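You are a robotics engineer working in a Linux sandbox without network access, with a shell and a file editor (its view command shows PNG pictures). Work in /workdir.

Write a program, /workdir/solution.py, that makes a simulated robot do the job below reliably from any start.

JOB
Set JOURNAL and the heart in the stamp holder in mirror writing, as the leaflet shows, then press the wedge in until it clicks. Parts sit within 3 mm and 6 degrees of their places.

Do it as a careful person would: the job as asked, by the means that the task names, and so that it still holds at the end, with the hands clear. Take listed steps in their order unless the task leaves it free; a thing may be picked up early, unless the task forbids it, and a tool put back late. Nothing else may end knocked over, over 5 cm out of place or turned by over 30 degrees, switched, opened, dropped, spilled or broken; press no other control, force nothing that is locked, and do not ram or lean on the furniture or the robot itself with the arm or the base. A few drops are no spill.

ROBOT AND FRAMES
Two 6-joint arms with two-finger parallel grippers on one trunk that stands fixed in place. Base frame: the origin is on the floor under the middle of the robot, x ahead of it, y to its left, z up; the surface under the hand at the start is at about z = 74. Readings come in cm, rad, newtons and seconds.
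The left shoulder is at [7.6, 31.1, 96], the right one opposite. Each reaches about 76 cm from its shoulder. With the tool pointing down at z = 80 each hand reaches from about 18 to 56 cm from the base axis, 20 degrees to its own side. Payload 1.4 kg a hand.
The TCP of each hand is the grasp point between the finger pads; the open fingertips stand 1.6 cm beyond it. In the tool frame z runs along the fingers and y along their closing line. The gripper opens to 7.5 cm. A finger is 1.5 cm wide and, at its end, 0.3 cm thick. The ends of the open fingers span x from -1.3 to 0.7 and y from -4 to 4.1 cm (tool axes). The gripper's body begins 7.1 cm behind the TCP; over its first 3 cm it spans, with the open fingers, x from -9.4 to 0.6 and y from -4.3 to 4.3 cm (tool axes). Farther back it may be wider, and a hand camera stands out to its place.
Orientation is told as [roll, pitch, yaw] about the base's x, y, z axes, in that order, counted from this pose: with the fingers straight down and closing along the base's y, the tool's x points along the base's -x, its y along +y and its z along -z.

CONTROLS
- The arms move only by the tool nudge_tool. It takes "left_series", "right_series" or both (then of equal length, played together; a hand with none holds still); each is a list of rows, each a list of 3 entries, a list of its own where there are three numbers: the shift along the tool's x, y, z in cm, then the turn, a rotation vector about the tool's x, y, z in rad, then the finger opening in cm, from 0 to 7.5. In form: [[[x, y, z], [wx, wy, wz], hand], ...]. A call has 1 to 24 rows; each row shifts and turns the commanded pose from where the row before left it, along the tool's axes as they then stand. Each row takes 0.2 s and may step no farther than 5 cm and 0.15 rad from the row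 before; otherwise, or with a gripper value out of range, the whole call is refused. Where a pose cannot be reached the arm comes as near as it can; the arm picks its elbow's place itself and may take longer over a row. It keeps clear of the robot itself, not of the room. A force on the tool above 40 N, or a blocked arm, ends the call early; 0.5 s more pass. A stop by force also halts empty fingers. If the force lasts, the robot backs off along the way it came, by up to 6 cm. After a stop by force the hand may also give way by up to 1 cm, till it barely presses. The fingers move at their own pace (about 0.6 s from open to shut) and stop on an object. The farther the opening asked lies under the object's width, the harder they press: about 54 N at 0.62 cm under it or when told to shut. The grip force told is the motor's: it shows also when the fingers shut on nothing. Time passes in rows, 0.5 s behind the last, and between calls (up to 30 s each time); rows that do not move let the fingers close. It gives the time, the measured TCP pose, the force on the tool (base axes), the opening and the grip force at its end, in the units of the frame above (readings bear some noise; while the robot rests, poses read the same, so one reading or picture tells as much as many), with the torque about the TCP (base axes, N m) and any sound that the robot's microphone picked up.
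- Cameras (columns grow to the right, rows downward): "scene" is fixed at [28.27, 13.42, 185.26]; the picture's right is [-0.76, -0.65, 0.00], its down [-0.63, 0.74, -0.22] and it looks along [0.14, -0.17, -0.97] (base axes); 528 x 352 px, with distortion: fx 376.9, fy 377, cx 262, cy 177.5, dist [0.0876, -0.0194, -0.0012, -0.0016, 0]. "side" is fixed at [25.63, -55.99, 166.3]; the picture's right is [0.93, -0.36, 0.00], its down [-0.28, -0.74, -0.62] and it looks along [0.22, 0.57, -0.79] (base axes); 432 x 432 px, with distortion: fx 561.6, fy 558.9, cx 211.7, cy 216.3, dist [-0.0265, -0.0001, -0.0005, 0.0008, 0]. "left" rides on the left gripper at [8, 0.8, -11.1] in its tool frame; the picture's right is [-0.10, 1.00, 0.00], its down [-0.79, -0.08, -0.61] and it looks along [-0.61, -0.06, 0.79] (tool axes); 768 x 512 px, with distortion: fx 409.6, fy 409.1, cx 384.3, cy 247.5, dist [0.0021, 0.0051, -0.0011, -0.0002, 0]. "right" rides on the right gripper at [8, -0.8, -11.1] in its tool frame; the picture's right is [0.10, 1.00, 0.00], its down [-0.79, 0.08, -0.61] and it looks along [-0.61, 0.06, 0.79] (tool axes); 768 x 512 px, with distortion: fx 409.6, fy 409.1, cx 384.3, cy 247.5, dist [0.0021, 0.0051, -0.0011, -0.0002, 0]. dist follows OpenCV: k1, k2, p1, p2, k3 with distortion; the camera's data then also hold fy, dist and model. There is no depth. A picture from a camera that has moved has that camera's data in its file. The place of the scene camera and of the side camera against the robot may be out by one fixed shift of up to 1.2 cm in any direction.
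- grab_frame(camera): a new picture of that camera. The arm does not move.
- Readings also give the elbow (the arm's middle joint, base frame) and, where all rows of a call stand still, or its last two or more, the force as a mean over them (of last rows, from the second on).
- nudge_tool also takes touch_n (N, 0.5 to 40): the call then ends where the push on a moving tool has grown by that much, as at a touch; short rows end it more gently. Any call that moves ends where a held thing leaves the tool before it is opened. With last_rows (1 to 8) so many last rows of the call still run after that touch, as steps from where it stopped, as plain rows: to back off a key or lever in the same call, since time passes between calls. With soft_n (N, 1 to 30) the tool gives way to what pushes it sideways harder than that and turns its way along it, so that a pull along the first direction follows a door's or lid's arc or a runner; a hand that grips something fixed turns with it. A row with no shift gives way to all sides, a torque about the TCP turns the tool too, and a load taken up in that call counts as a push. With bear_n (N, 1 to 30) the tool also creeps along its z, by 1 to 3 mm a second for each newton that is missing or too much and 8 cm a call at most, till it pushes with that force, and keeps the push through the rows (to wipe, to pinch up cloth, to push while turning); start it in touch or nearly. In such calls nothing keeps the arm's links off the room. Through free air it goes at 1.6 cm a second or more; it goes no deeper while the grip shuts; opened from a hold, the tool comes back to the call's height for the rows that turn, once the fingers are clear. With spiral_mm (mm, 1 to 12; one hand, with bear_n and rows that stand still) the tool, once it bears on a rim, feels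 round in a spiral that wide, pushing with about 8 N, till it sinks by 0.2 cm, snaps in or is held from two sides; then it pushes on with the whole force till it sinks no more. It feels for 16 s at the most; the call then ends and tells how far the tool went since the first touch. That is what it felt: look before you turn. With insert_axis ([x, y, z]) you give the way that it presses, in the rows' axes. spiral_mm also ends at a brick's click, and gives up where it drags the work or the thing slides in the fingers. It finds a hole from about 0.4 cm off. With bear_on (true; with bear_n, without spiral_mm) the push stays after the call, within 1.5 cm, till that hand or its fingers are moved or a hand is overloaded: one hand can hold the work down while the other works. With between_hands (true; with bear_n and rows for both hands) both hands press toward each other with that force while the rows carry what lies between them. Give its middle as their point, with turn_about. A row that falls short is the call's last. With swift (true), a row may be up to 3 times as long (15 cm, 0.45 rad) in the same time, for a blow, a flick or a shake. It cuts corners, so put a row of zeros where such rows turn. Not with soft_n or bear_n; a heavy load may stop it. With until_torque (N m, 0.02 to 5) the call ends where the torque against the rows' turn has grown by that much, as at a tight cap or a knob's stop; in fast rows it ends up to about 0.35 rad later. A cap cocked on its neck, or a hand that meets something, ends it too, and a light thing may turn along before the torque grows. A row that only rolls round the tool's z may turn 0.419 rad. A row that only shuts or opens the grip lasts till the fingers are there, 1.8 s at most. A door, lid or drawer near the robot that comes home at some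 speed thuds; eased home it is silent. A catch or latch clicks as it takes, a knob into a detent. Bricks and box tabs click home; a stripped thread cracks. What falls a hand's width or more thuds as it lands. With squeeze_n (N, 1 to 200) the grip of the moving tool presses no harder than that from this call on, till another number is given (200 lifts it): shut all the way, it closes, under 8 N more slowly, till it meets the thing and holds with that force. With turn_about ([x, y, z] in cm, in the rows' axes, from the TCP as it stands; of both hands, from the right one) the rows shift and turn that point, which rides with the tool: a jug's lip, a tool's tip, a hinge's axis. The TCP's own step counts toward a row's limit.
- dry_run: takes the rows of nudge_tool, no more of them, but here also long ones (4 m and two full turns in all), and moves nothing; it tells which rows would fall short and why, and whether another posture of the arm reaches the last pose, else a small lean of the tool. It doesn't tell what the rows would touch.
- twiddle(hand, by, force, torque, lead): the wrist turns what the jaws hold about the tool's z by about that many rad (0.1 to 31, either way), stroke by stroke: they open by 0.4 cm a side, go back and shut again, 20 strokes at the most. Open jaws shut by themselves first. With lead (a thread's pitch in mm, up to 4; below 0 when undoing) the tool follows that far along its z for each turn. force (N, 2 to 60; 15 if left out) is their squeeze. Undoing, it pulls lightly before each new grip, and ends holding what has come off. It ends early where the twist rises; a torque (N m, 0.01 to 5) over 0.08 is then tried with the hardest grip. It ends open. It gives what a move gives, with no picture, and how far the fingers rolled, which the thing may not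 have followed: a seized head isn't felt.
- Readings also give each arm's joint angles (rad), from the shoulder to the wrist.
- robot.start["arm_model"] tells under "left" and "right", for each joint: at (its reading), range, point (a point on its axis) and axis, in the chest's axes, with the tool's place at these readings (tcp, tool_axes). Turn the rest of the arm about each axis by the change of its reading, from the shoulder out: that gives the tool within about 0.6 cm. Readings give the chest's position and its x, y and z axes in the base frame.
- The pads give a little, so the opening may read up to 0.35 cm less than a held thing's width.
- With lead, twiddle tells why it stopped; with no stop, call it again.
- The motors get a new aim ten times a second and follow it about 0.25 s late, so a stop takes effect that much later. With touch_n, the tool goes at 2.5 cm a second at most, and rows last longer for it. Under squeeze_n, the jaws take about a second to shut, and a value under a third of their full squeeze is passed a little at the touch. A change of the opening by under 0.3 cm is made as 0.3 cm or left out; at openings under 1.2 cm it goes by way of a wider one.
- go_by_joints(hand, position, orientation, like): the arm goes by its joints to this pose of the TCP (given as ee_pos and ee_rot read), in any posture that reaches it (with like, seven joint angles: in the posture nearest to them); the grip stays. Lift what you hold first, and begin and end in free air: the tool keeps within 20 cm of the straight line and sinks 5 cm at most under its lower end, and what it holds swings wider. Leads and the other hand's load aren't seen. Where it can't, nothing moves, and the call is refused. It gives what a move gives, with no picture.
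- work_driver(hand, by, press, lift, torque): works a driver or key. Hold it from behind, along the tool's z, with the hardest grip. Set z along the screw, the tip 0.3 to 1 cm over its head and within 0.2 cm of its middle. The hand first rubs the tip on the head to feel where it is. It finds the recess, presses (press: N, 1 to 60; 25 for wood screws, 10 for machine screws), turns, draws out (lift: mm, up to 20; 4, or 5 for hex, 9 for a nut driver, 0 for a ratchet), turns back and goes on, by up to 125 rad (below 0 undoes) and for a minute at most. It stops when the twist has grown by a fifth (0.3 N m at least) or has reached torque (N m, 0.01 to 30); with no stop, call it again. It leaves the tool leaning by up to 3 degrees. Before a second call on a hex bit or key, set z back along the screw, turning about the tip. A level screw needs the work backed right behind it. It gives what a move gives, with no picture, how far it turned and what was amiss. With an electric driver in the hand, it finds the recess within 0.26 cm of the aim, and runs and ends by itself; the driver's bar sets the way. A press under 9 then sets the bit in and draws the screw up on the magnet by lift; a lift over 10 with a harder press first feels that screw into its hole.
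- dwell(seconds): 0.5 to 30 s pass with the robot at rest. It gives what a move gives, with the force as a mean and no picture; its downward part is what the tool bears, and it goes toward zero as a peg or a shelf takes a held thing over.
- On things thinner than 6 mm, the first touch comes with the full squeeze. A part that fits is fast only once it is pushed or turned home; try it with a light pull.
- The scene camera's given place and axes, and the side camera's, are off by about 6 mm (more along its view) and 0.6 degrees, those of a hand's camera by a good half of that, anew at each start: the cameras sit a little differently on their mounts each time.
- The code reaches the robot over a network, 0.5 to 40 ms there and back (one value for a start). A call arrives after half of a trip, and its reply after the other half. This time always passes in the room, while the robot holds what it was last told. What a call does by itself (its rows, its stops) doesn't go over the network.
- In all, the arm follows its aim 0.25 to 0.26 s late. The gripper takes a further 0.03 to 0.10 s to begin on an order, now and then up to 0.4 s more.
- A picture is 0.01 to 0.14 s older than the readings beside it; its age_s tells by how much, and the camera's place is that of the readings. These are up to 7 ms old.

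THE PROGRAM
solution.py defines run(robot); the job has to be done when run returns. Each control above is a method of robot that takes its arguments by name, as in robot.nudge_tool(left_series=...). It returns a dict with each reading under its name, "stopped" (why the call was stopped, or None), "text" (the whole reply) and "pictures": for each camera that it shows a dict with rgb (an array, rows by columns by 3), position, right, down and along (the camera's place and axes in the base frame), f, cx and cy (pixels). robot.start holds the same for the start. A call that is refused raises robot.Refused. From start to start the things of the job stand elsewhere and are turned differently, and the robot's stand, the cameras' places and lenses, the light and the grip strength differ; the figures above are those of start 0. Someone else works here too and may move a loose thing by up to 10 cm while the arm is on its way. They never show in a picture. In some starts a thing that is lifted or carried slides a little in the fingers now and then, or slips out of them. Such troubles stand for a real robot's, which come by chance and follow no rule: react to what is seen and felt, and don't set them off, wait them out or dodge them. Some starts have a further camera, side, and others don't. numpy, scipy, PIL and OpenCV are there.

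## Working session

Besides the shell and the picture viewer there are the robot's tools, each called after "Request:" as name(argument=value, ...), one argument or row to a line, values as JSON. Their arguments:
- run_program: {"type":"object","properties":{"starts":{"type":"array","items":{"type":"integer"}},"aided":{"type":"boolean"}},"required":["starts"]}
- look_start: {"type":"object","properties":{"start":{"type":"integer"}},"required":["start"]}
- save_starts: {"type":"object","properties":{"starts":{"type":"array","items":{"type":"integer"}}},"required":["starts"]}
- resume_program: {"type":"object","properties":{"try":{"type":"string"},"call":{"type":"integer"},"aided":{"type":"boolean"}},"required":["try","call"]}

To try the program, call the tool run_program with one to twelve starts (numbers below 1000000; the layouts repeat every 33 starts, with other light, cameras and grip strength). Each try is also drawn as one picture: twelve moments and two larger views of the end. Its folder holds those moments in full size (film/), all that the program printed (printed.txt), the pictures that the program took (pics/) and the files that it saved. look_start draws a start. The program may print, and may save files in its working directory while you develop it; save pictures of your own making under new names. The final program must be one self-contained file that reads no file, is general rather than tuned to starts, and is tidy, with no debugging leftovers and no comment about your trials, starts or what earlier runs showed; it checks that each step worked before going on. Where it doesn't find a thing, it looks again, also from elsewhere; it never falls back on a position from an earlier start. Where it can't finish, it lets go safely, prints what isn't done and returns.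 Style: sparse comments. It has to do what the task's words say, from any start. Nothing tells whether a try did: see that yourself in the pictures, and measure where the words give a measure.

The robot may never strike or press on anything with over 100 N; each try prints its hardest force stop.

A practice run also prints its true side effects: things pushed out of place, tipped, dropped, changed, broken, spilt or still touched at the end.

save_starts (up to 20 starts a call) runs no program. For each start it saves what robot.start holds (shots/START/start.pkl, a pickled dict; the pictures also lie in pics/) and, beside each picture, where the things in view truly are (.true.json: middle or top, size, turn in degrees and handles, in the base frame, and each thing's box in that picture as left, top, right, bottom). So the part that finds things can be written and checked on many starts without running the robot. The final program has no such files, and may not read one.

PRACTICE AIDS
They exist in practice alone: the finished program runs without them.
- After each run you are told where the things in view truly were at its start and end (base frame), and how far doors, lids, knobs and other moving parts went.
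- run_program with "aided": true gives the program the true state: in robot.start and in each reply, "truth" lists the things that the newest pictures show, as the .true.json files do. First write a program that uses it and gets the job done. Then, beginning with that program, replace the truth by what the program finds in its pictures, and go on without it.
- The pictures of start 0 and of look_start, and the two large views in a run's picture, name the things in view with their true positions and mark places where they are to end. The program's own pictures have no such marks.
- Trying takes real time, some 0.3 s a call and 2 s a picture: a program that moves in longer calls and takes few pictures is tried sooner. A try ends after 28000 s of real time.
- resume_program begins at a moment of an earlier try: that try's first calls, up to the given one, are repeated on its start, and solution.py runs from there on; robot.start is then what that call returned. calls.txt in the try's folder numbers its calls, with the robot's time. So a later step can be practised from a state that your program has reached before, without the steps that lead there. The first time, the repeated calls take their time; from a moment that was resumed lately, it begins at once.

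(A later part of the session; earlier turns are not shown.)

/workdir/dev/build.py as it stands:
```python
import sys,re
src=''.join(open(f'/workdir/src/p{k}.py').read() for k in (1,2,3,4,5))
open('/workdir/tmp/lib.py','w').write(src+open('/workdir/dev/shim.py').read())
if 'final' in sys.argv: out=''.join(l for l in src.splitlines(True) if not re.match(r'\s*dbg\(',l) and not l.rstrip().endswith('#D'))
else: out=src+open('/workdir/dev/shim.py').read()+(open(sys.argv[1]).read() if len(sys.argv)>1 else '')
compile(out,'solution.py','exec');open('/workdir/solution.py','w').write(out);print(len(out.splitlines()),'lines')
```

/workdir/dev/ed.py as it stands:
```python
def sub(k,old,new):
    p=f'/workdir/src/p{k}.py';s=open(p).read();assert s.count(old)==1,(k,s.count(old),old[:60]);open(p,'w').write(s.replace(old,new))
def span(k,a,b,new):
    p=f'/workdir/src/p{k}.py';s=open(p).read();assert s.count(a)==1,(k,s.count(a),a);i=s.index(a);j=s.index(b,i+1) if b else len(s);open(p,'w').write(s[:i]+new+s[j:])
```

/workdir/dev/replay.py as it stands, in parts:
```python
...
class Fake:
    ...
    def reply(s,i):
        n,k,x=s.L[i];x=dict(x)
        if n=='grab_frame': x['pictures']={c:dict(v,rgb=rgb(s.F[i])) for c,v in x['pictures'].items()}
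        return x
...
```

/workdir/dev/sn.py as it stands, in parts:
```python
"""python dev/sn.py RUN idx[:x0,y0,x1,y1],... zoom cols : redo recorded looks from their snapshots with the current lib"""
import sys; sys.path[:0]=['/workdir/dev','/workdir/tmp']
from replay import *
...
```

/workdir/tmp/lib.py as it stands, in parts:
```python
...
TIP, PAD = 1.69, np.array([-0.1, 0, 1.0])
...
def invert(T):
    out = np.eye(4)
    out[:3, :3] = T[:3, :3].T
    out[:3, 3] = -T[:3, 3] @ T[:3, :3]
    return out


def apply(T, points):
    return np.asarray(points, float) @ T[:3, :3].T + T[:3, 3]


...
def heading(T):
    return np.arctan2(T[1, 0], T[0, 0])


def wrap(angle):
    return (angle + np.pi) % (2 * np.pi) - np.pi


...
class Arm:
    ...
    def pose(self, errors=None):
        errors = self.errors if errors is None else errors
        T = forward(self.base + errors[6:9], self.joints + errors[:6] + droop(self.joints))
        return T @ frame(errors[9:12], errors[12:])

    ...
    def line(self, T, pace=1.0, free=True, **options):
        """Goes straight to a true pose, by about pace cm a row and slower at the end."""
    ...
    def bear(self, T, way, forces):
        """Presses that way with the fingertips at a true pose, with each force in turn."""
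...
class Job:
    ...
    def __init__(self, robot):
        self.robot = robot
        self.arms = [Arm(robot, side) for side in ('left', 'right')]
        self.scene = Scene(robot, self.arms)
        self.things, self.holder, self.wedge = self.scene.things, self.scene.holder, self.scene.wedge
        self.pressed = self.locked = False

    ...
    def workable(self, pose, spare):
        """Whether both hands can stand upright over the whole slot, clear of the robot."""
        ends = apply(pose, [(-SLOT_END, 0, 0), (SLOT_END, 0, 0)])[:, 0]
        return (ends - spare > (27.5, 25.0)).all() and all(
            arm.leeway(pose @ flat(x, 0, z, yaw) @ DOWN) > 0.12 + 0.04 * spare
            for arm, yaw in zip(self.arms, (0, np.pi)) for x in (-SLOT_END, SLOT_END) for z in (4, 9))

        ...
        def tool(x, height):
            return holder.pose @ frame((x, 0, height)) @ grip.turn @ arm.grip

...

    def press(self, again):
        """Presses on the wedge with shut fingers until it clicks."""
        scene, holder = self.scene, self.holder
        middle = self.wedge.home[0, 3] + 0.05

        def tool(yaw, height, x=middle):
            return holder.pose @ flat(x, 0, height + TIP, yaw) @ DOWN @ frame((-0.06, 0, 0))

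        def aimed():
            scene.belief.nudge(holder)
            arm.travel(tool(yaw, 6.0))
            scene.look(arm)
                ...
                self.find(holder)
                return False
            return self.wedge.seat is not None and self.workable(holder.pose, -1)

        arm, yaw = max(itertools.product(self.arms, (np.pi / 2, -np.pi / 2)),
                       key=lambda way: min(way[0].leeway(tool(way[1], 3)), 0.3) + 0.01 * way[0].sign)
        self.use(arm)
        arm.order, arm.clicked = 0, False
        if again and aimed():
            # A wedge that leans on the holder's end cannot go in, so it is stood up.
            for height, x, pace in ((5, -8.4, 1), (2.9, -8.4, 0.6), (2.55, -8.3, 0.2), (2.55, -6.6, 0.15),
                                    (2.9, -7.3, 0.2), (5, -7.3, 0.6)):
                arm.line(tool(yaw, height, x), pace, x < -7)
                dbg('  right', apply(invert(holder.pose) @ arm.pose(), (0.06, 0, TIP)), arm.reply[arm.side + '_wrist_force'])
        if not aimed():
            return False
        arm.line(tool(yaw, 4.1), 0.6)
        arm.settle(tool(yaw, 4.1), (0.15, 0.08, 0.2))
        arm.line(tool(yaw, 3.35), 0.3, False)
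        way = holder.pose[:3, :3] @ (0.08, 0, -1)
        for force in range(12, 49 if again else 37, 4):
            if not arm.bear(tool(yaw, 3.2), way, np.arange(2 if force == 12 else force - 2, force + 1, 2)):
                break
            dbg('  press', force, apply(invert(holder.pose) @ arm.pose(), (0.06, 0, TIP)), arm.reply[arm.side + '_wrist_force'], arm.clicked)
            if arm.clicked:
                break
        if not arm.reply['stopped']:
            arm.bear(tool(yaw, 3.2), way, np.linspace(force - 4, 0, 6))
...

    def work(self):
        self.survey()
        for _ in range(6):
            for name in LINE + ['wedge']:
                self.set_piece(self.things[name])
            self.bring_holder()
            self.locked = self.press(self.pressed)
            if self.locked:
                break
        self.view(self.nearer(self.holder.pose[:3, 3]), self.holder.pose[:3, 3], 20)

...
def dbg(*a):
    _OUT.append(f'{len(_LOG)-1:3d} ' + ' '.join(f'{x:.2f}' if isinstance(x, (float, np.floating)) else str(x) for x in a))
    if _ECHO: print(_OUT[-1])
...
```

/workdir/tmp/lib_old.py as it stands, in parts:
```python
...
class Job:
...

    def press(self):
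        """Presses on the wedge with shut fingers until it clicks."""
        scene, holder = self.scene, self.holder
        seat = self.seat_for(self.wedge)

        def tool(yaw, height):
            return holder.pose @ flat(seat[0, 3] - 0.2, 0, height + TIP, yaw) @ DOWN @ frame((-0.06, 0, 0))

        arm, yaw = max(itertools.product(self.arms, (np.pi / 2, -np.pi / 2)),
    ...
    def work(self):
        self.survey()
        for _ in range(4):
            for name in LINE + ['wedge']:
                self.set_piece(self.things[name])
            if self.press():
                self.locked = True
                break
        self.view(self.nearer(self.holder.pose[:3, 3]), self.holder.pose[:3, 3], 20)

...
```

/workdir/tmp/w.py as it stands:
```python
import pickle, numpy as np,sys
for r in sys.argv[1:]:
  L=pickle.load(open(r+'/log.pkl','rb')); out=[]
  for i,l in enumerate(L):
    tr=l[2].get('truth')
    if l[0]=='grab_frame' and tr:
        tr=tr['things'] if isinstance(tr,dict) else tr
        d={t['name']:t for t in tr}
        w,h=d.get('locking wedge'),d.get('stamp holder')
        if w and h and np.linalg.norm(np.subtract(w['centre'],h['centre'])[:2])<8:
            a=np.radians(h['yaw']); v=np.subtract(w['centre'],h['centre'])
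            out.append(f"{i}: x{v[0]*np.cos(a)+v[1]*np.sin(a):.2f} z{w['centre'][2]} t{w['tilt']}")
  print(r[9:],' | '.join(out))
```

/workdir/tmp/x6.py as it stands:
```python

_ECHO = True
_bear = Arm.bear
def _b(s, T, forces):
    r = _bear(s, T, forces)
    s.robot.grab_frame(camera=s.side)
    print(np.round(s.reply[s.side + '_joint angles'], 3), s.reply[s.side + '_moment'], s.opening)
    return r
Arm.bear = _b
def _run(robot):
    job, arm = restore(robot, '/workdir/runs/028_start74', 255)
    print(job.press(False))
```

Request:
run_program(
  starts=[67,74,80,81,85,87,88,91],
  aided=true,
)

```text
start 67: the program ran to its end; ended at 391 s after 257 calls; force stops 0; side effects: none; picture: runs/030_start67/film.png
truly, at the start (base frame, cm): stamp holder middle [49.2, 13.3, 75.0], turned 22.0 degrees; letter j block middle [54.2, 25.7, 75.6], turned -82.0 degrees; letter o block middle [48.3, 24.8, 75.6], turned -82.0 degrees; letter u block middle [39.3, -4.2, 75.6], turned -61.0 degrees; letter r block middle [44.6, -1.3, 75.6], turned -61.0 degrees; letter n block middle [47.4, 30.2, 75.6], turned -82.0 degrees; letter a block middle [52.6, 36.5, 75.6], turned -82.0 degrees; letter l block middle [46.6, 35.7, 75.6], turned -82.0 degrees; heart block middle [42.0, -9.0, 75.6], turned -61.0 degrees; locking wedge middle [44.7, -13.8, 75.5], turned -61.0 degrees; letter t block middle [49.9, -10.9, 75.6], turned -61.0 degrees; grey type tray middle [50.4, 30.7, 74.4], turned -82.0 degrees; white type tray middle [44.6, -7.5, 74.4], turned -61.0 degrees; letter e block middle [53.4, 31.1, 75.6], turned -82.0 degrees; letter s block middle [47.2, -6.1, 75.6], turned -61.0 degrees
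truly, at the end (base frame, cm): stamp holder middle [30.3, -1.3, 75.0], turned -99.0 degrees; letter j block middle [29.4, -7.6, 76.2], turned -99.0 degrees; letter o block middle [29.6, -6.2, 76.2], turned -99.0 degrees; letter u block middle [29.8, -4.5, 76.2], turned -99.0 degrees; letter r block middle [30.1, -2.9, 76.2], turned -99.0 degrees; letter n block middle [30.3, -1.3, 76.2], turned -99.0 degrees; letter a block middle [30.6, 0.3, 76.2], turned -99.0 degrees; letter l block middle [30.8, 1.8, 76.2], turned -99.0 degrees; heart block middle [31.0, 3.3, 76.2], turned -99.0 degrees; locking wedge middle [31.3, 4.9, 76.1], turned 81.0 degrees; grey type tray middle [50.4, 30.7, 74.4], turned -82.0 degrees; letter e block middle [53.4, 31.1, 75.6], turned -82.0 degrees
done
calls 258 real 307

start 74: the program ran to its end; ended at 398 s after 274 calls; force stops 0; side effects: none; picture: runs/030_start74/film.png
truly, at the start (base frame, cm): stamp holder middle [51.2, 0.3, 75.0], turned -165.0 degrees; letter j block middle [50.6, 14.1, 75.6], turned -89.0 degrees; letter o block middle [44.6, 14.0, 75.6], turned -89.0 degrees; letter u block middle [38.5, -11.0, 75.6], turned -99.0 degrees; letter r block middle [44.4, -11.9, 75.6], turned -99.0 degrees; letter n block middle [44.4, 19.5, 75.6], turned -89.0 degrees; letter a block middle [50.3, 25.1, 75.6], turned -89.0 degrees; letter l block middle [44.3, 25.0, 75.6], turned -89.0 degrees; heart block middle [37.6, -16.4, 75.6], turned -99.0 degrees; locking wedge middle [36.7, -21.8, 75.5], turned -99.0 degrees; grey type tray middle [47.4, 19.5, 74.4], turned -89.0 degrees; letter e block middle [50.4, 19.6, 75.6], turned -89.0 degrees; white type tray middle [40.5, -16.9, 74.4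], turned -99.0 degrees; letter s block middle [43.5, -17.4, 75.6], turned -99.0 degrees; letter t block middle [42.6, -22.8, 75.6], turned -99.0 degrees
truly, at the end (base frame, cm): stamp holder middle [30.0, -1.5, 75.0], turned -91.0 degrees; letter j block middle [29.9, -7.8, 76.2], turned -91.0 degrees; letter o block middle [29.9, -6.4, 76.2], turned -91.0 degrees; letter u block middle [30.0, -4.7, 76.2], turned -91.0 degrees; letter r block middle [30.0, -3.1, 76.2], turned -91.0 degrees; letter n block middle [30.0, -1.4, 76.2], turned -91.0 degrees; letter a block middle [30.0, 0.2, 76.2], turned -91.0 degrees; letter l block middle [30.0, 1.7, 76.2], turned -91.0 degrees; heart block middle [30.1, 3.2, 76.2], turned -91.0 degrees; locking wedge middle [30.1, 4.8, 76.1], turned -91.0 degrees; letter t block middle [42.6, -22.8, 75.6], turned -99.0 degrees; white type tray middle [40.5, -16.9, 74.4], turned -99.0 degrees; letter s block middle [43.5, -17.4, 75.6], turned -99.0 degrees; grey type tray middle [47.4, 19.5, 74.4], turned -89.0 degrees; letter e block middle [50.4, 19.6, 75.6], turned -89.0 degrees
done
calls 275 real 299

start 80: the program ran to its end; ended at 582 s after 394 calls; force stops 1, the hardest at 42 N; side effects: none; picture: runs/030_start80/film.png
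truly, at the start (base frame, cm): stamp holder middle [42.0, 14.6, 75.0], turned 64.0 degrees; letter j block middle [66.0, 9.5, 75.6], turned -74.0 degrees; letter o block middle [60.2, 7.8, 75.6], turned -74.0 degrees; letter u block middle [41.0, -18.4, 75.6], turned -72.0 degrees; letter r block middle [46.7, -16.6, 75.6], turned -72.0 degrees; letter n block middle [58.6, 13.1, 75.6], turned -74.0 degrees; letter a block middle [62.8, 20.1, 75.6], turned -74.0 degrees; letter l block middle [57.1, 18.4, 75.6], turned -74.0 degrees; heart block middle [42.6, -23.6, 75.6], turned -72.0 degrees; locking wedge middle [44.3, -28.9, 75.5], turned -72.0 degrees; letter t block middle [50.0, -27.0, 75.6], turned -72.0 degrees; white type tray middle [45.5, -22.7, 74.4], turned -72.0 degrees; letter s block middle [48.4, -21.8, 75.6], turned -72.0 degrees
truly, at the end (base frame, cm): stamp holder middle [30.5, -2.0, 75.0], turned -90.0 degrees; letter j block middle [30.5, -8.4, 76.2], turned -90.0 degrees; letter o block middle [30.5, -6.9, 76.2], turned -90.0 degrees; letter u block middle [30.5, -5.3, 76.2], turned -90.0 degrees; letter r block middle [30.5, -3.7, 76.2], turned -90.0 degrees; letter n block middle [30.5, -2.0, 76.2], turned -90.0 degrees; letter a block middle [30.5, -0.4, 76.2], turned -90.0 degrees; letter l block middle [30.5, 1.1, 76.2], turned -90.0 degrees; heart block middle [30.5, 2.6, 76.2], turned -90.0 degrees; locking wedge middle [30.4, 4.2, 76.1], turned 90.0 degrees; letter t block middle [50.0, -27.0, 75.6], turned -72.0 degrees; white type tray middle [45.5, -22.7, 74.4], turned -72.0 degrees; letter s block middle [48.4, -21.8, 75.6], turned -72.0 degrees
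done
calls 395 real 441

start 81: the program ran to its end; ended at 588 s after 406 calls; force stops 0; side effects: none; picture: runs/030_start81/film.png
truly, at the start (base frame, cm): stamp holder middle [44.9, -4.8, 75.0], turned 108.0 degrees; letter j block middle [63.7, 9.0, 75.6], turned -91.0 degrees; letter o block middle [57.7, 9.1, 75.6], turned -91.0 degrees; letter u block middle [43.2, -23.8, 75.6], turned -72.0 degrees; letter r block middle [49.0, -22.0, 75.6], turned -72.0 degrees; letter n block middle [57.8, 14.6, 75.6], turned -91.0 degrees; letter a block middle [63.9, 20.0, 75.6], turned -91.0 degrees; letter l block middle [57.9, 20.1, 75.6], turned -91.0 degrees; heart block middle [44.9, -29.1, 75.6], turned -72.0 degrees; locking wedge middle [46.6, -34.3, 75.5], turned -72.0 degrees; white type tray middle [47.8, -28.1, 74.4], turned -72.0 degrees; letter t block middle [52.3, -32.5, 75.6], turned -72.0 degrees; letter s block middle [50.6, -27.2, 75.6], turned -72.0 degrees
truly, at the end (base frame, cm): stamp holder middle [31.6, -0.5, 75.0], turned -89.0 degrees; letter j block middle [31.7, -6.9, 76.2], turned -89.0 degrees; letter o block middle [31.6, -5.4, 76.2], turned -89.0 degrees; letter u block middle [31.6, -3.8, 76.2], turned -89.0 degrees; letter r block middle [31.6, -2.1, 76.2], turned -89.0 degrees; letter n block middle [31.6, -0.5, 76.2], turned -89.0 degrees; letter a block middle [31.6, 1.1, 76.2], turned -89.0 degrees; letter l block middle [31.5, 2.6, 76.2], turned -89.0 degrees; heart block middle [31.5, 4.1, 76.2], turned -89.0 degrees; locking wedge middle [31.5, 5.8, 76.1], turned 92.0 degrees; white type tray middle [47.8, -28.1, 74.4], turned -72.0 degrees; letter t block middle [52.3, -32.5,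 75.6], turned -72.0 degrees; letter s block middle [50.6, -27.2, 75.6], turned -72.0 degrees
the holder slipped out of the fingers
the holder slipped out of the fingers
done
calls 407 real 431

start 85: the program ran to its end; ended at 472 s after 320 calls; force stops 0; side effects: none; picture: runs/030_start85/film.png
truly, at the start (base frame, cm): stamp holder middle [55.6, -2.4, 75.0], turned -167.0 degrees; letter j block middle [52.9, 14.0, 75.6], turned -68.0 degrees; letter o block middle [47.3, 11.8, 75.6], turned -68.0 degrees; letter u block middle [55.9, -18.2, 75.6], turned -97.0 degrees; letter r block middle [61.8, -18.9, 75.6], turned -97.0 degrees; letter n block middle [45.3, 16.9, 75.6], turned -68.0 degrees; letter a block middle [48.8, 24.2, 75.6], turned -68.0 degrees; letter l block middle [43.3, 22.0, 75.6], turned -68.0 degrees; heart block middle [55.2, -23.6, 75.6], turned -97.0 degrees; locking wedge middle [54.6, -29.1, 75.5], turned -97.0 degrees; grey type tray middle [48.1, 18.0, 74.4], turned -68.0 degrees; letter e block middle [50.9, 19.1, 75.6], turned -68.0 degrees; letter t block middle [60.6, -29.8, 75.6], turned -97.0 degrees; white type tray middle [58.2, -24.0, 74.4], turned -97.0 degrees
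truly, at the end (base frame, cm): stamp holder middle [30.4, -2.2, 75.0], turned -91.0 degrees; letter j block middle [30.3, -8.5, 76.2], turned -91.0 degrees; letter o block middle [30.3, -7.1, 76.2], turned -91.0 degrees; letter u block middle [30.3, -5.4, 76.2], turned -91.0 degrees; letter r block middle [30.4, -3.8, 76.2], turned -91.0 degrees; letter n block middle [30.4, -2.1, 76.2], turned -91.0 degrees; letter a block middle [30.4, -0.5, 76.2], turned -91.0 degrees; letter l block middle [30.5, 1.0, 76.2], turned -91.0 degrees; heart block middle [30.5, 2.5, 76.2], turned -91.0 degrees; locking wedge middle [30.5, 4.1, 76.1], turned 90.0 degrees; grey type tray middle [48.1, 18.0, 74.4], turned -68.0 degrees; letter e block middle [50.9, 19.1, 75.6], turned -68.0 degrees; letter t block middle [60.6, -29.8, 75.6], turned -97.0 degrees; white type tray middle [58.2, -24.0, 74.4], turned -97.0 degrees
done
calls 321 real 355

start 87: the program ran to its end; ended at 548 s after 366 calls; force stops 1, the hardest at 42 N; side effects: none; picture: runs/030_start87/film.png
truly, at the start (base frame, cm): stamp holder middle [57.1, -0.3, 75.0], turned 59.0 degrees; letter j block middle [58.4, 19.7, 75.6], turned -101.0 degrees; letter o block middle [52.5, 20.8, 75.6], turned -101.0 degrees; letter u block middle [48.6, -18.5, 75.6], turned -124.0 degrees; letter r block middle [53.6, -21.8, 75.6], turned -124.0 degrees; letter n block middle [53.5, 26.2, 75.6], turned -101.0 degrees; letter a block middle [60.5, 30.5, 75.6], turned -101.0 degrees; letter l block middle [54.6, 31.6, 75.6], turned -101.0 degrees; heart block middle [45.6, -23.1, 75.6], turned -124.0 degrees; locking wedge middle [42.6, -27.7, 75.5], turned -124.0 degrees; letter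 t block middle [47.5, -31.0, 75.6], turned -124.0 degrees; letter s block middle [50.6, -26.4, 75.6], turned -124.0 degrees; white type tray middle [48.1, -24.8, 74.4], turned -124.0 degrees; grey type tray middle [56.5, 25.7, 74.4], turned -101.0 degrees
truly, at the end (base frame, cm): stamp holder middle [30.3, -2.4, 75.0], turned -91.0 degrees; letter j block middle [30.1, -8.8, 76.2], turned -91.0 degrees; letter o block middle [30.2, -7.4, 76.2], turned -91.0 degrees; letter u block middle [30.2, -5.7, 76.2], turned -91.0 degrees; letter r block middle [30.2, -4.1, 76.2], turned -91.0 degrees; letter n block middle [30.3, -2.4, 76.2], turned -91.0 degrees; letter a block middle [30.3, -0.8, 76.2], turned -91.0 degrees; letter l block middle [30.3, 0.7, 76.2], turned -91.0 degrees; heart block middle [30.3, 2.2, 76.2], turned -91.0 degrees; locking wedge middle [30.4, 3.8, 76.1], turned -90.0 degrees; letter t block middle [47.5, -31.0, 75.6], turned -124.0 degrees; white type tray middle [48.1, -24.8, 74.4], turned -124.0 degrees; letter s block middle [50.6, -26.4, 75.6], turned -124.0 degrees; grey type tray middle [56.5, 25.7, 74.4], turned -101.0 degrees
done
calls 367 real 423

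start 88: the program ran to its end; ended at 484 s after 322 calls; force stops 0; side effects: none; picture: runs/030_start88/film.png
truly, at the start (base frame, cm): stamp holder middle [51.4, -0.1, 75.0], turned 130.0 degrees; letter j block middle [53.5, 15.6, 75.6], turned -87.0 degrees; letter o block middle [47.5, 15.3, 75.6], turned -87.0 degrees; letter u block middle [50.7, -16.2, 75.6], turned -81.0 degrees; letter r block middle [56.6, -15.2, 75.6], turned -81.0 degrees; letter n block middle [47.3, 20.8, 75.6], turned -87.0 degrees; letter a block middle [53.0, 26.6, 75.6], turned -87.0 degrees; letter l block middle [47.0, 26.3, 75.6], turned -87.0 degrees; heart block middle [51.6, -21.6, 75.6], turned -81.0 degrees; locking wedge middle [52.5, -27.1, 75.5], turned -81.0 degrees; grey type tray middle [50.3, 20.9, 74.4], turned -87.0 degrees; letter e block middle [53.3, 21.1, 75.6], turned -87.0 degrees; letter t block middle [58.4, -26.1, 75.6], turned -81.0 degrees
truly, at the end (base frame, cm): stamp holder middle [30.2, -1.4, 75.0], turned -90.0 degrees; letter j block middle [30.3, -7.8, 76.2], turned -90.0 degrees; letter o block middle [30.3, -6.3, 76.2], turned -90.0 degrees; letter u block middle [30.3, -4.7, 76.2], turned -89.0 degrees; letter r block middle [30.3, -3.0, 76.2], turned -89.0 degrees; letter n block middle [30.2, -1.4, 76.2], turned -89.0 degrees; letter a block middle [30.2, 0.2, 76.2], turned -89.0 degrees; letter l block middle [30.2, 1.7, 76.2], turned -89.0 degrees; heart block middle [30.2, 3.2, 76.2], turned -89.0 degrees; locking wedge middle [30.2, 4.8, 76.1], turned 90.0 degrees; grey type tray middle [50.3, 20.9, 74.4], turned -87.0 degrees; letter e block middle [53.3, 21.1, 75.6], turned -87.0 degrees;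 letter t block middle [58.4, -26.1, 75.6], turned -81.0 degrees; white type tray middle [54.6, -21.2, 74.4], turned -81.0 degrees
done
calls 323 real 362

start 91: the program ran to its end; ended at 440 s after 294 calls; force stops 0; side effects: none; picture: runs/030_start91/film.png
truly, at the start (base frame, cm): stamp holder middle [68.8, -27.1, 75.0], turned 75.0 degrees; letter j block middle [48.7, 6.7, 75.6], turned -63.0 degrees; letter o block middle [43.4, 3.9, 75.6], turned -63.0 degrees; letter u block middle [38.4, -20.6, 75.6], turned -58.0 degrees; letter r block middle [43.5, -17.5, 75.6], turned -58.0 degrees; letter n block middle [40.9, 8.8, 75.6], turned -63.0 degrees; letter a block middle [43.7, 16.5, 75.6], turned -63.0 degrees; letter l block middle [38.4, 13.7, 75.6], turned -63.0 degrees; heart block middle [41.3, -25.3, 75.6], turned -58.0 degrees; locking wedge middle [44.2, -30.0, 75.5], turned -58.0 degrees; white type tray middle [43.8, -23.8, 74.4], turned -58.0 degrees; letter s block middle [46.4, -22.2, 75.6], turned -58.0 degrees; letter t block middle [49.3, -26.9, 75.6], turned -58.0 degrees; letter e block middle [46.2, 11.6, 75.6], turned -63.0 degrees; grey type tray middle [43.5, 10.2, 74.4], turned -63.0 degrees
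truly, at the end (base frame, cm): stamp holder middle [30.5, 0.1, 75.0], turned -134.0 degrees; letter j block middle [26.1, -4.5, 76.2], turned -133.0 degrees; letter o block middle [27.1, -3.4, 76.2], turned -133.0 degrees; letter u block middle [28.3, -2.2, 76.2], turned -133.0 degrees; letter r block middle [29.4, -1.0, 76.2], turned -133.0 degrees; letter n block middle [30.6, 0.2, 76.2], turned -134.0 degrees; letter a block middle [31.7, 1.3, 76.2], turned -134.0 degrees; letter l block middle [32.7, 2.4, 76.2], turned -134.0 degrees; heart block middle [33.8, 3.5, 76.2], turned -134.0 degrees; locking wedge middle [34.8, 4.6, 76.1], turned 45.0 degrees; white type tray middle [43.8, -23.8, 74.4], turned -58.0 degrees; letter t block middle [49.3, -26.9, 75.6], turned -58.0 degrees; letter s block middle [46.4, -22.2, 75.6], turned -58.0 degrees
not done: set the wedge
calls 295 real 344
```

```bash
cd /workdir && python tmp/w.py runs/030_start8[07] runs/030_start91; for s in 80 87; do echo == $s; grep -e press -e STOP -e HEARD -e 'right \[' runs/030_start$s/dbg.txt | grep -v PICK | cut -c1-110; done; echo == 81; grep -v -e ends -e like runs/030_start81/dbg.txt | grep -e PICK -e PUT -e STOP -e find | head -14 | cut -c1-130; echo == 91;  grep -e PUT -e 'PICK holder' -e press runs/030_start91/dbg.txt | cut -c1-130; tail -12 runs/030_start91/dbg.txt | cut -c1-150
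```

```text
start80 318: x3.20 z79.4 t2 | 322: x-6.80 z77.7 t1 | 331: x-6.30 z76.2 t0 | 334: x-6.30 z76.2 t0 | 350: x-6.20 z76.2 t0 | 358: x-6.30 z76.2 t0 | 373: x-6.20 z76.2 t0 | 381: x-6.20 z76.2 t0 | 393: x-6.20 z76.1 t0
start87 312: x3.72 z79.4 t1 | 315: x-6.81 z77.7 t0 | 324: x-6.20 z76.2 t0 | 327: x-6.20 z76.2 t0 | 341: x-6.31 z76.2 t0 | 349: x-6.20 z76.2 t0 | 365: x-6.20 z76.1 t0
start91 267: x3.82 z79.6 t3 | 270: x-7.28 z78.2 t3 | 280: x-6.29 z76.2 t0 | 283: x-6.29 z76.2 t0 | 293: x-6.22 z76.1 t0
== 80
340   press 12 [-6.07  0.03  3.32] [0.6, -0.5, 11.7] False
341   press 16 [-6.07  0.02  3.26] [-0.7, 2.1, 16.2] False
342   press 20 [-6.06  0.03  3.21] [1.8, -0.2, 20.0] False
343   press 24 [-5.93  0.01  3.09] [-0.8, 0.8, 20.7] False
344   press 28 [-5.87  0.02  3.06] [-0.8, 0.8, 25.8] False
345   press 32 [-5.9   0.02  3.  ] [-2.0, 3.3, 29.7] False
346   press 36 [-6.09 -0.27  2.66] [0.4, 0.8, 31.1] False
351   right [-8.29  0.13  5.12] [4.0, -4.7, -1.9]
352   right [-8.56 -0.06  2.81] [0.2, 0.9, 0.5]
353   right [-8.37 -0.04  2.49] [-1.7, 0.5, 0.4]
354   right [-6.82 -0.04  2.43] [-1.8, 1.1, -0.2]
355   right [-7.3   0.1   2.99] [2.8, -2.7, -1.1]
356   right [-7.31  0.07  4.85] [0.6, -0.2, -0.5]
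362   press 12 [-6.08  0.13  3.3 ] [-0.7, 1.4, 12.6] False
363   press 16 [-6.02  0.14  3.24] [1.5, 0.0, 17.6] False
364   press 20 [-5.89  0.16  3.15] [-0.9, 1.6, 19.1] False
365   press 24 [-5.82  0.16  3.08] [0.5, 0.7, 22.3] False
366   press 28 [-5.8   0.08  3.02] [1.4, 0.8, 27.3] False
367   press 32 [-5.9  -0.04  2.87] [-0.5, 0.1, 29.6] False
368   press 36 [-6.02 -0.17  2.53] [1.2, -1.5, 32.3] False
369   press 40 [-6.   -0.21  2.49] [1.4, 1.2, 35.7] False
370 STOP stopped in row 2 (left hand): the force on the tool passed its limit at 42 N (the readings are from a
374   right [-8.29 -0.06  4.93] [1.4, -1.5, 0.4]
375   right [-8.55 -0.17  2.69] [-1.0, 1.1, 0.4]
376   right [-8.4  -0.13  2.48] [0.0, 1.7, 1.0]
377   right [-6.8  -0.15  2.45] [-1.0, 2.4, 0.9]
378   right [-7.26  0.2   2.94] [3.8, -4.0, -2.6]
379   right [-7.33 -0.03  5.01] [-0.1, 0.9, -1.1]
384   press 12 [-6.08  0.01  3.31] [0.8, 0.2, 12.4] False
385   press 16 [-6.09  0.01  3.27] [2.0, -0.1, 15.8] False
386   press 20 [-6.1  -0.01  3.22] [-1.3, 2.7, 19.6] False
387   press 24 [-6.07 -0.03  3.17] [-1.7, 3.1, 22.6] False
388 HEARD ['heard: snap']
388   press 28 [-6.12  0.01  3.02] [-0.5, 3.0, 27.0] True
== 87
331   press 12 [-5.94  0.12  3.3 ] [0.9, -0.5, 13.0] False
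332   press 16 [-5.79  0.13  3.22] [-1.3, 2.1, 15.8] False
333   press 20 [-5.73  0.14  3.2 ] [-0.1, -0.7, 17.9] False
334   press 24 [-5.7   0.12  3.18] [0.2, -0.7, 22.7] False
335   press 28 [-5.65  0.11  3.13] [-0.1, 0.5, 27.3] False
336   press 32 [-5.66  0.09  3.06] [0.3, 1.6, 30.9] False
337   press 36 [-5.85 -0.2   2.65] [1.4, -0.3, 32.6] False
342   right [-8.47 -0.05  5.12] [4.6, -4.1, -1.5]
343   right [-8.42 -0.06  3.02] [0.9, 0.0, 1.0]
344   right [-8.34 -0.13  2.49] [-1.3, 1.2, 0.6]
345   right [-6.87  0.    2.63] [-0.6, 1.3, 0.4]
346   right [-7.17 -0.01  2.81] [0.3, -0.4, -0.8]
347   right [-7.26  0.13  5.1 ] [-0.1, 0.5, -0.3]
353   press 12 [-6.06  0.09  3.34] [-0.7, -0.2, 11.7] False
354   press 16 [-6.04  0.09  3.32] [0.8, 1.4, 14.3] False
355   press 20 [-5.92  0.15  3.23] [-4.1, 3.0, 18.5] False
356   press 24 [-5.89  0.12  3.2 ] [0.1, 1.4, 23.1] False
357   press 28 [-5.87  0.12  3.18] [-1.1, 3.3, 25.6] False
358   press 32 [-5.89  0.04  3.09] [-0.4, 2.5, 31.0] False
359   press 36 [-6.09 -0.21  2.7 ] [0.7, 1.5, 32.8] False
360   press 40 [-6.09 -0.17  2.66] [-2.5, 5.9, 37.1] False
361 HEARD ['heard: snap']
361 STOP stopped in row 2 (left hand): the force on the tool passed its limit at 42 N (the readings are from a
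== 81
 19 find holder [43.72 -5.06]
 23 PICK holder right [44.17 -5.05 74.  ] 1.87 tilt 0.00 span 3.64 at [ 0.1  -0.    2.45]
 30 PUT holder [30.5  2.  74. ] -1.57
 31 STOP stopped in row 5 (right hand): the held thing left the tool; the commanded pose is now the measured one time_s: 58.5
 31 find holder [43.37 -4.51]
 33 PICK holder right [44.65 -4.84 74.  ] 1.85 tilt 0.00 span 3.64 at [ 0.1  -0.    2.45]
 39 PUT holder [30.5  2.  74. ] -1.57
 40 STOP stopped in row 11 (right hand): the held thing left the tool; the commanded pose is now the measured one time_s: 70.8
 40 find holder [38.9  -1.93]
 42 PICK holder right [40.11 -3.13 74.  ] 2.42 tilt 0.00 span 3.64 at [ 0.1  -0.    2.45]
 48 PUT holder [30.5  2.  74. ] -1.57
 57 PICK J left [63.13  8.24 74.4 ] -1.60 tilt 0.60 span 1.20 at [-0.   -0.65  2.57]
 68 PUT J [43.  4. 74.] -0.79
 75 PICK J right [42.85  4.05 74.  ] -0.78 tilt 0.00 span 1.80 at [-0.2   0.    3.09]
== 91
 22 PICK holder right [ 67.37 -28.31  74.01] 1.27 tilt 0.50 span 1.20 at [-7.6   0.28  3.15]
 26 PICK holder right [ 67.96 -27.7   74.  ] 1.29 tilt 0.50 span 1.20 at [-7.6   0.28  3.15]
 34 PUT holder [31.  2. 74.] -2.36
 52 PUT J [39. -2. 74.] -1.31
287   press 12 [-6.25 -0.04  3.81] [3.4, -2.0, 13.7] False
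288   press 16 [-6.23 -0.06  3.7 ] [-1.7, 0.2, 17.8] False
289   press 20 [-6.16 -0.04  3.61] [-2.0, 1.9, 21.0] True
280    wedge top 1.00
280  look right ho0.6 wedge@-6.18,0.00 w [-0. -0. -0.]
283    holder 0.69 227 ends 20 29 True 63.64 68.08
283    SURPRISE [('holder', 32)]
283  look left ho0.7 J@6.47,0.06 O@5.00,-0.05 U@3.38,-0.01 R@1.77,0.03 N@0.11,0.03 A@-1.54,0.02 L@-3.00,0.01 heart@-4.50,0.06 w [ 0.    0.   -0.01]
287   press 12 [-6.25 -0.04  3.81] [3.4, -2.0, 13.7] False
288   press 16 [-6.23 -0.06  3.7 ] [-1.7, 0.2, 17.8] False
289 HEARD ['heard: snap']
289   press 20 [-6.16 -0.04  3.61] [-2.0, 1.9, 21.0] True
293    holder 0.73 206 ends 13 13 True 76.38 72.28
293    wedge top 0.11
293  look left ho0.7  w [-0.    0.    0.02]
```

```bash
cd /workdir && sed -i "s#028_start74', 255#030_start80', 334#" tmp/x6.py && sed -i 's/def _b(s, T, forces):/def _b(s, T, way, forces):/; s/_bear(s, T, forces)/_bear(s, T, way, forces)/; /joint angles/d' tmp/x6.py && python dev/build.py tmp/x6.py
```

```text
1721 lines
```

Request:
resume_program(
  try="030_start80",
  call=333,
)

```text
start 80: the program ran to its end; ended at 516 s after 24 calls; force stops 0; side effects: none; picture: runs/031_start80/film.png
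truly, at the start (base frame, cm): stamp holder middle [42.0, 14.6, 75.0], turned 64.0 degrees; letter j block middle [66.0, 9.5, 75.6], turned -74.0 degrees; letter o block middle [60.2, 7.8, 75.6], turned -74.0 degrees; letter u block middle [41.0, -18.4, 75.6], turned -72.0 degrees; letter r block middle [46.7, -16.6, 75.6], turned -72.0 degrees; letter n block middle [58.6, 13.1, 75.6], turned -74.0 degrees; letter a block middle [62.8, 20.1, 75.6], turned -74.0 degrees; letter l block middle [57.1, 18.4, 75.6], turned -74.0 degrees; heart block middle [42.6, -23.6, 75.6], turned -72.0 degrees; locking wedge middle [44.3, -28.9, 75.5], turned -72.0 degrees; letter t block middle [50.0, -27.0, 75.6], turned -72.0 degrees; white type tray middle [45.5, -22.7, 74.4], turned -72.0 degrees; letter s block middle [48.4, -21.8, 75.6], turned -72.0 degrees
truly, at the end (base frame, cm): stamp holder middle [30.6, -0.9, 75.0], turned -90.0 degrees; letter j block middle [30.6, -7.3, 76.2], turned -90.0 degrees; letter o block middle [30.6, -5.9, 76.2], turned -90.0 degrees; letter u block middle [30.6, -4.2, 76.2], turned -90.0 degrees; letter r block middle [30.6, -2.6, 76.2], turned -90.0 degrees; letter n block middle [30.6, -0.9, 76.2], turned -90.0 degrees; letter a block middle [30.6, 0.7, 76.2], turned -90.0 degrees; letter l block middle [30.6, 2.2, 76.2], turned -90.0 degrees; heart block middle [30.6, 3.7, 76.2], turned -90.0 degrees; locking wedge middle [30.6, 5.3, 76.2], turned 89.0 degrees; white type tray middle [45.5, -22.7, 74.4], turned -72.0 degrees; letter s block middle [48.4, -21.8, 75.6], turned -72.0 degrees; grey type tray middle [61.5, 14.0, 74.4], turned -74.0 degrees; letter e block middle [64.4, 14.8, 75.6], turned -74.0 degrees; letter t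 block middle [50.0, -27.0, 75.6], turned -72.0 degrees
  2    holder 0.83 236 ends 31 33 True 63.02 64.73
  2    wedge top 1.00
  2  look left ho0.8 J@6.46,0.01 O@5.01,0.05 U@3.29,0.03 R@1.64,0.00 N@-0.01,0.05 A@-1.66,0.02 L@-3.10,0.00 heart@-4.61,-0.02 wedge@-6.18,0.00 w [0. 0. 0.]
  6   press 12 [-6.23 -0.05  3.3 ] [0.6, -1.2, 14.0] False
  8   press 16 [-6.22 -0.04  3.26] [1.4, -1.0, 15.9] False
 10   press 20 [-6.19 -0.06  3.19] [-1.4, 2.4, 18.6] False
 12   press 24 [-6.06 -0.13  3.1 ] [1.9, 0.6, 21.9] False
 14   press 28 [-6.   -0.09  3.05] [0.6, 0.9, 26.1] False
 16   press 32 [-6.17 -0.29  2.9 ] [0.6, -0.3, 30.6] False
 18   press 36 [-6.21 -0.35  2.59] [-0.8, 1.9, 31.3] False
False
calls 22 real 20
```

```bash
cd /workdir && python - <<'E'
import cv2, numpy as np,glob
rows=[]
for r in ('029_start74','031_start80'):
    fs=sorted(glob.glob(f'runs/{r}/pics/*_left.png'))[2:]
    ims=[cv2.resize(cv2.convertScaleAbs(cv2.imread(f)[160:260,335:420],alpha=1.9),None,fx=2.6,fy=2.6,interpolation=cv2.INTER_CUBIC) for f in fs][:7]
    while len(ims)<7: ims.append(ims[0]*0)
    rows.append(np.hstack(ims))
cv2.imwrite('tmp/a.png', np.vstack(rows))
E
```

```text
(no output)
```

View /workdir/tmp/a.png

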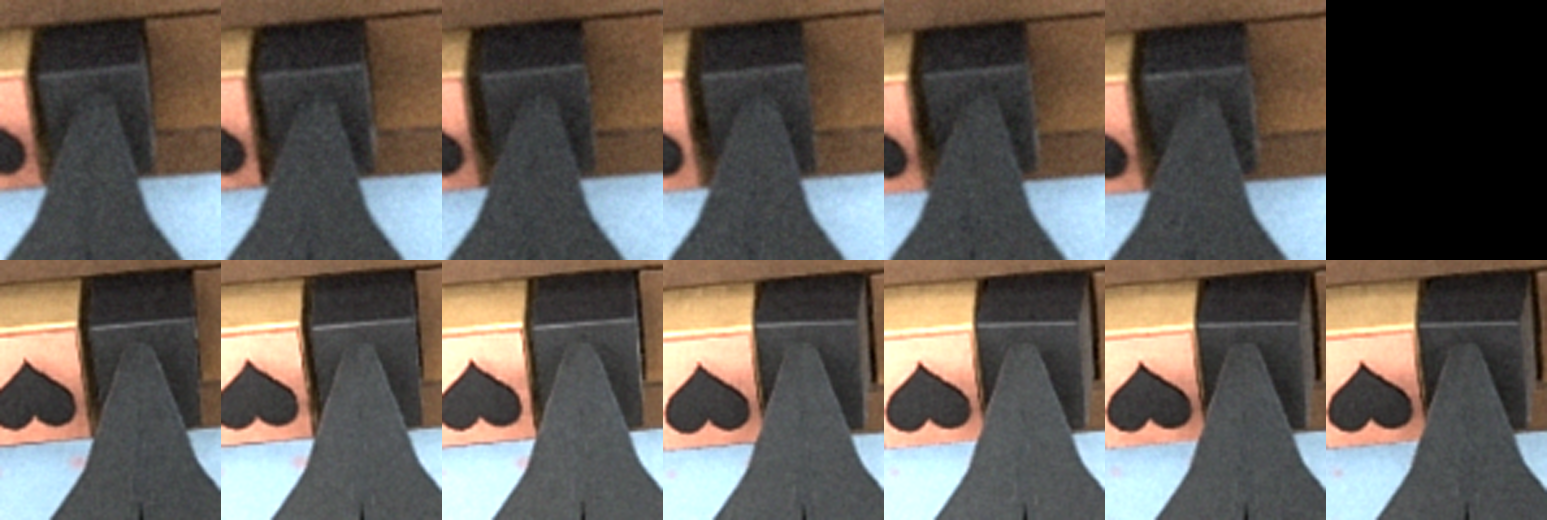

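```bash
cd /workdir && cat > tmp/e1.py <<'E'
import sys; sys.path[:0]=['/workdir/dev']
from ed import *
sub(5,"self.wedge.home[0, 3] + 0.05","self.wedge.home[0, 3] - 0.06")
span(5,"        way = holder.pose[:3, :3] @ (0.08, 0, -1)","    def work(self):",'''        way = -holder.pose[:3, 2]
        for force in range(8, min(49, 33 + 4 * self.presses), 4):
            if not arm.bear(tool(yaw, 3.2), way, range(2 if force == 8 else force - 2, force + 1, 2)):
                break
            tip = apply(invert(holder.pose) @ arm.pose(), (0.06, 0, TIP))
            dbg('  press', force, tip, arm.reply[arm.side + '_wrist_force'], arm.clicked)
            if arm.clicked:
                break
            # The push has to go through the wedge's narrow foot, or the wedge tips.
            way = holder.pose[:3, :3] @ (np.clip(0.6 * (middle - 0.09 - tip[0]), -0.2, 0.2), 0, -1)
        if not arm.reply['stopped']:
            arm.bear(tool(yaw, 3.2), way, np.linspace(force - 4, 0, 6))
        arm.line(tool(yaw, 6.0), 0.7)
        self.presses += 1
        return arm.clicked

''')
sub(5,"def press(self, again):","def press(self):")
sub(5,"if again and aimed():","if self.presses and aimed():")
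sub(5,"self.press(self.pressed)","self.press()")
sub(5,"self.pressed = self.locked = False","self.presses, self.locked = 0, False")
sub(5,"for _ in range(6):\n            for name","for _ in range(8):\n            for name")
sub(5,"""        return (ends - spare > (27.5, 25.0)).all() and all(
""","""        across = abs(wrap(heading(pose) + np.pi / 2)) < 0.55
        return across and (ends - spare > (27.5, 25.0)).all() and all(
""")
E
python tmp/e1.py; sed -i 's/job.press(False)/job.press()/; s/^Arm.bear = _b//' tmp/x6.py; python dev/build.py tmp/x6.py;  python dev/sn.py 2 2 030_start91:283:200,60,560,300 030_start91:293 2>&1 | tail
```

```text
1725 lines
283    holder 0.69 227 ends 20 29 True 63.64 67.99
283    SURPRISE [('holder', 31)]
283  look left ho0.7 J@6.46,0.06 O@5.04,0.00 U@3.38,-0.01 R@1.77,0.04 N@0.11,0.03 A@-1.50,0.07 L@-3.00,0.01 heart@-4.50,0.06 w [ 0.    0.   -0.01]
293    holder 0.73 206 ends 13 13 True 76.38 72.28
293  look left ho0.7  w [-0.    0.    0.02]
```

View /workdir/tmp/a.png

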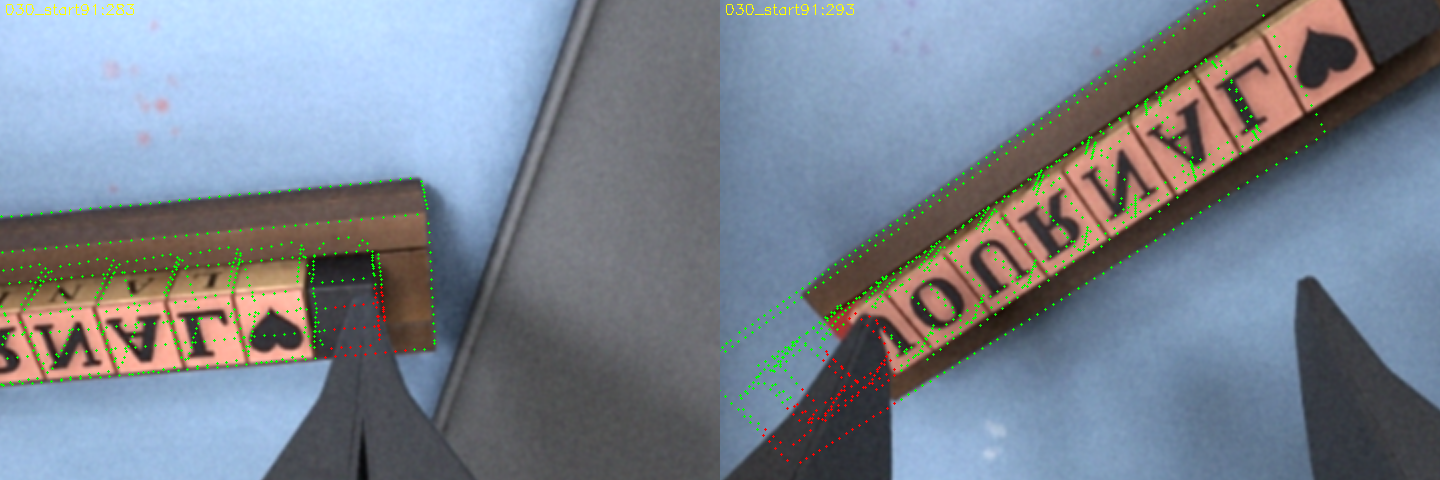

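Request:
resume_program(
  try="030_start80",
  call=333,
)

```text
start 80: the program ran to its end; ended at 515 s after 16 calls; force stops 0; side effects: none; picture: runs/032_start80/film.png
truly, at the start (base frame, cm): stamp holder middle [42.0, 14.6, 75.0], turned 64.0 degrees; letter j block middle [66.0, 9.5, 75.6], turned -74.0 degrees; letter o block middle [60.2, 7.8, 75.6], turned -74.0 degrees; letter u block middle [41.0, -18.4, 75.6], turned -72.0 degrees; letter r block middle [46.7, -16.6, 75.6], turned -72.0 degrees; letter n block middle [58.6, 13.1, 75.6], turned -74.0 degrees; letter a block middle [62.8, 20.1, 75.6], turned -74.0 degrees; letter l block middle [57.1, 18.4, 75.6], turned -74.0 degrees; heart block middle [42.6, -23.6, 75.6], turned -72.0 degrees; locking wedge middle [44.3, -28.9, 75.5], turned -72.0 degrees; letter t block middle [50.0, -27.0, 75.6], turned -72.0 degrees; white type tray middle [45.5, -22.7, 74.4], turned -72.0 degrees; letter s block middle [48.4, -21.8, 75.6], turned -72.0 degrees
truly, at the end (base frame, cm): stamp holder middle [30.6, -0.9, 75.0], turned -90.0 degrees; letter j block middle [30.6, -7.3, 76.2], turned -90.0 degrees; letter o block middle [30.6, -5.8, 76.2], turned -90.0 degrees; letter u block middle [30.6, -4.1, 76.2], turned -90.0 degrees; letter r block middle [30.6, -2.5, 76.2], turned -90.0 degrees; letter n block middle [30.6, -0.9, 76.2], turned -90.0 degrees; letter a block middle [30.6, 0.8, 76.2], turned -90.0 degrees; letter l block middle [30.6, 2.3, 76.2], turned -90.0 degrees; heart block middle [30.6, 3.7, 76.2], turned -90.0 degrees; locking wedge middle [30.6, 5.4, 76.1], turned 90.0 degrees; white type tray middle [45.5, -22.7, 74.4], turned -72.0 degrees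; letter s block middle [48.4, -21.8, 75.6], turned -72.0 degrees; grey type tray middle [61.5, 14.0, 74.4], turned -74.0 degrees; letter e block middle [64.4, 14.8, 75.6], turned -74.0 degrees; letter t block middle [50.0, -27.0, 75.6], turned -72.0 degrees
  2    holder 0.82 236 ends 30 33 True 58.73 64.75
  2    wedge top 1.00
  2  look left ho0.8 J@6.43,0.03 O@4.99,0.01 U@3.27,-0.02 R@1.69,0.03 N@0.04,0.00 A@-1.61,-0.02 L@-3.13,0.02 heart@-4.64,-0.00 wedge@-6.18,0.00 w [ 0.  0. -0.]
  6   press 8 [-6.32  0.04  3.36] [0.4, -1.1, 8.1] False
  7   press 12 [-6.33  0.05  3.3 ] [1.3, -1.4, 12.4] False
  8   press 16 [-6.36  0.06  3.26] [-1.1, -0.2, 15.0] False
  9   press 20 [-6.37  0.03  3.18] [0.2, 0.2, 20.6] False
 10   press 24 [-6.33 -0.02  3.13] [-1.8, 1.3, 22.9] False
 11 HEARD ['heard: snap']
 11   press 28 [-6.46 -0.13  2.94] [-0.1, 0.2, 27.5] True
True
calls 14 real 13
```

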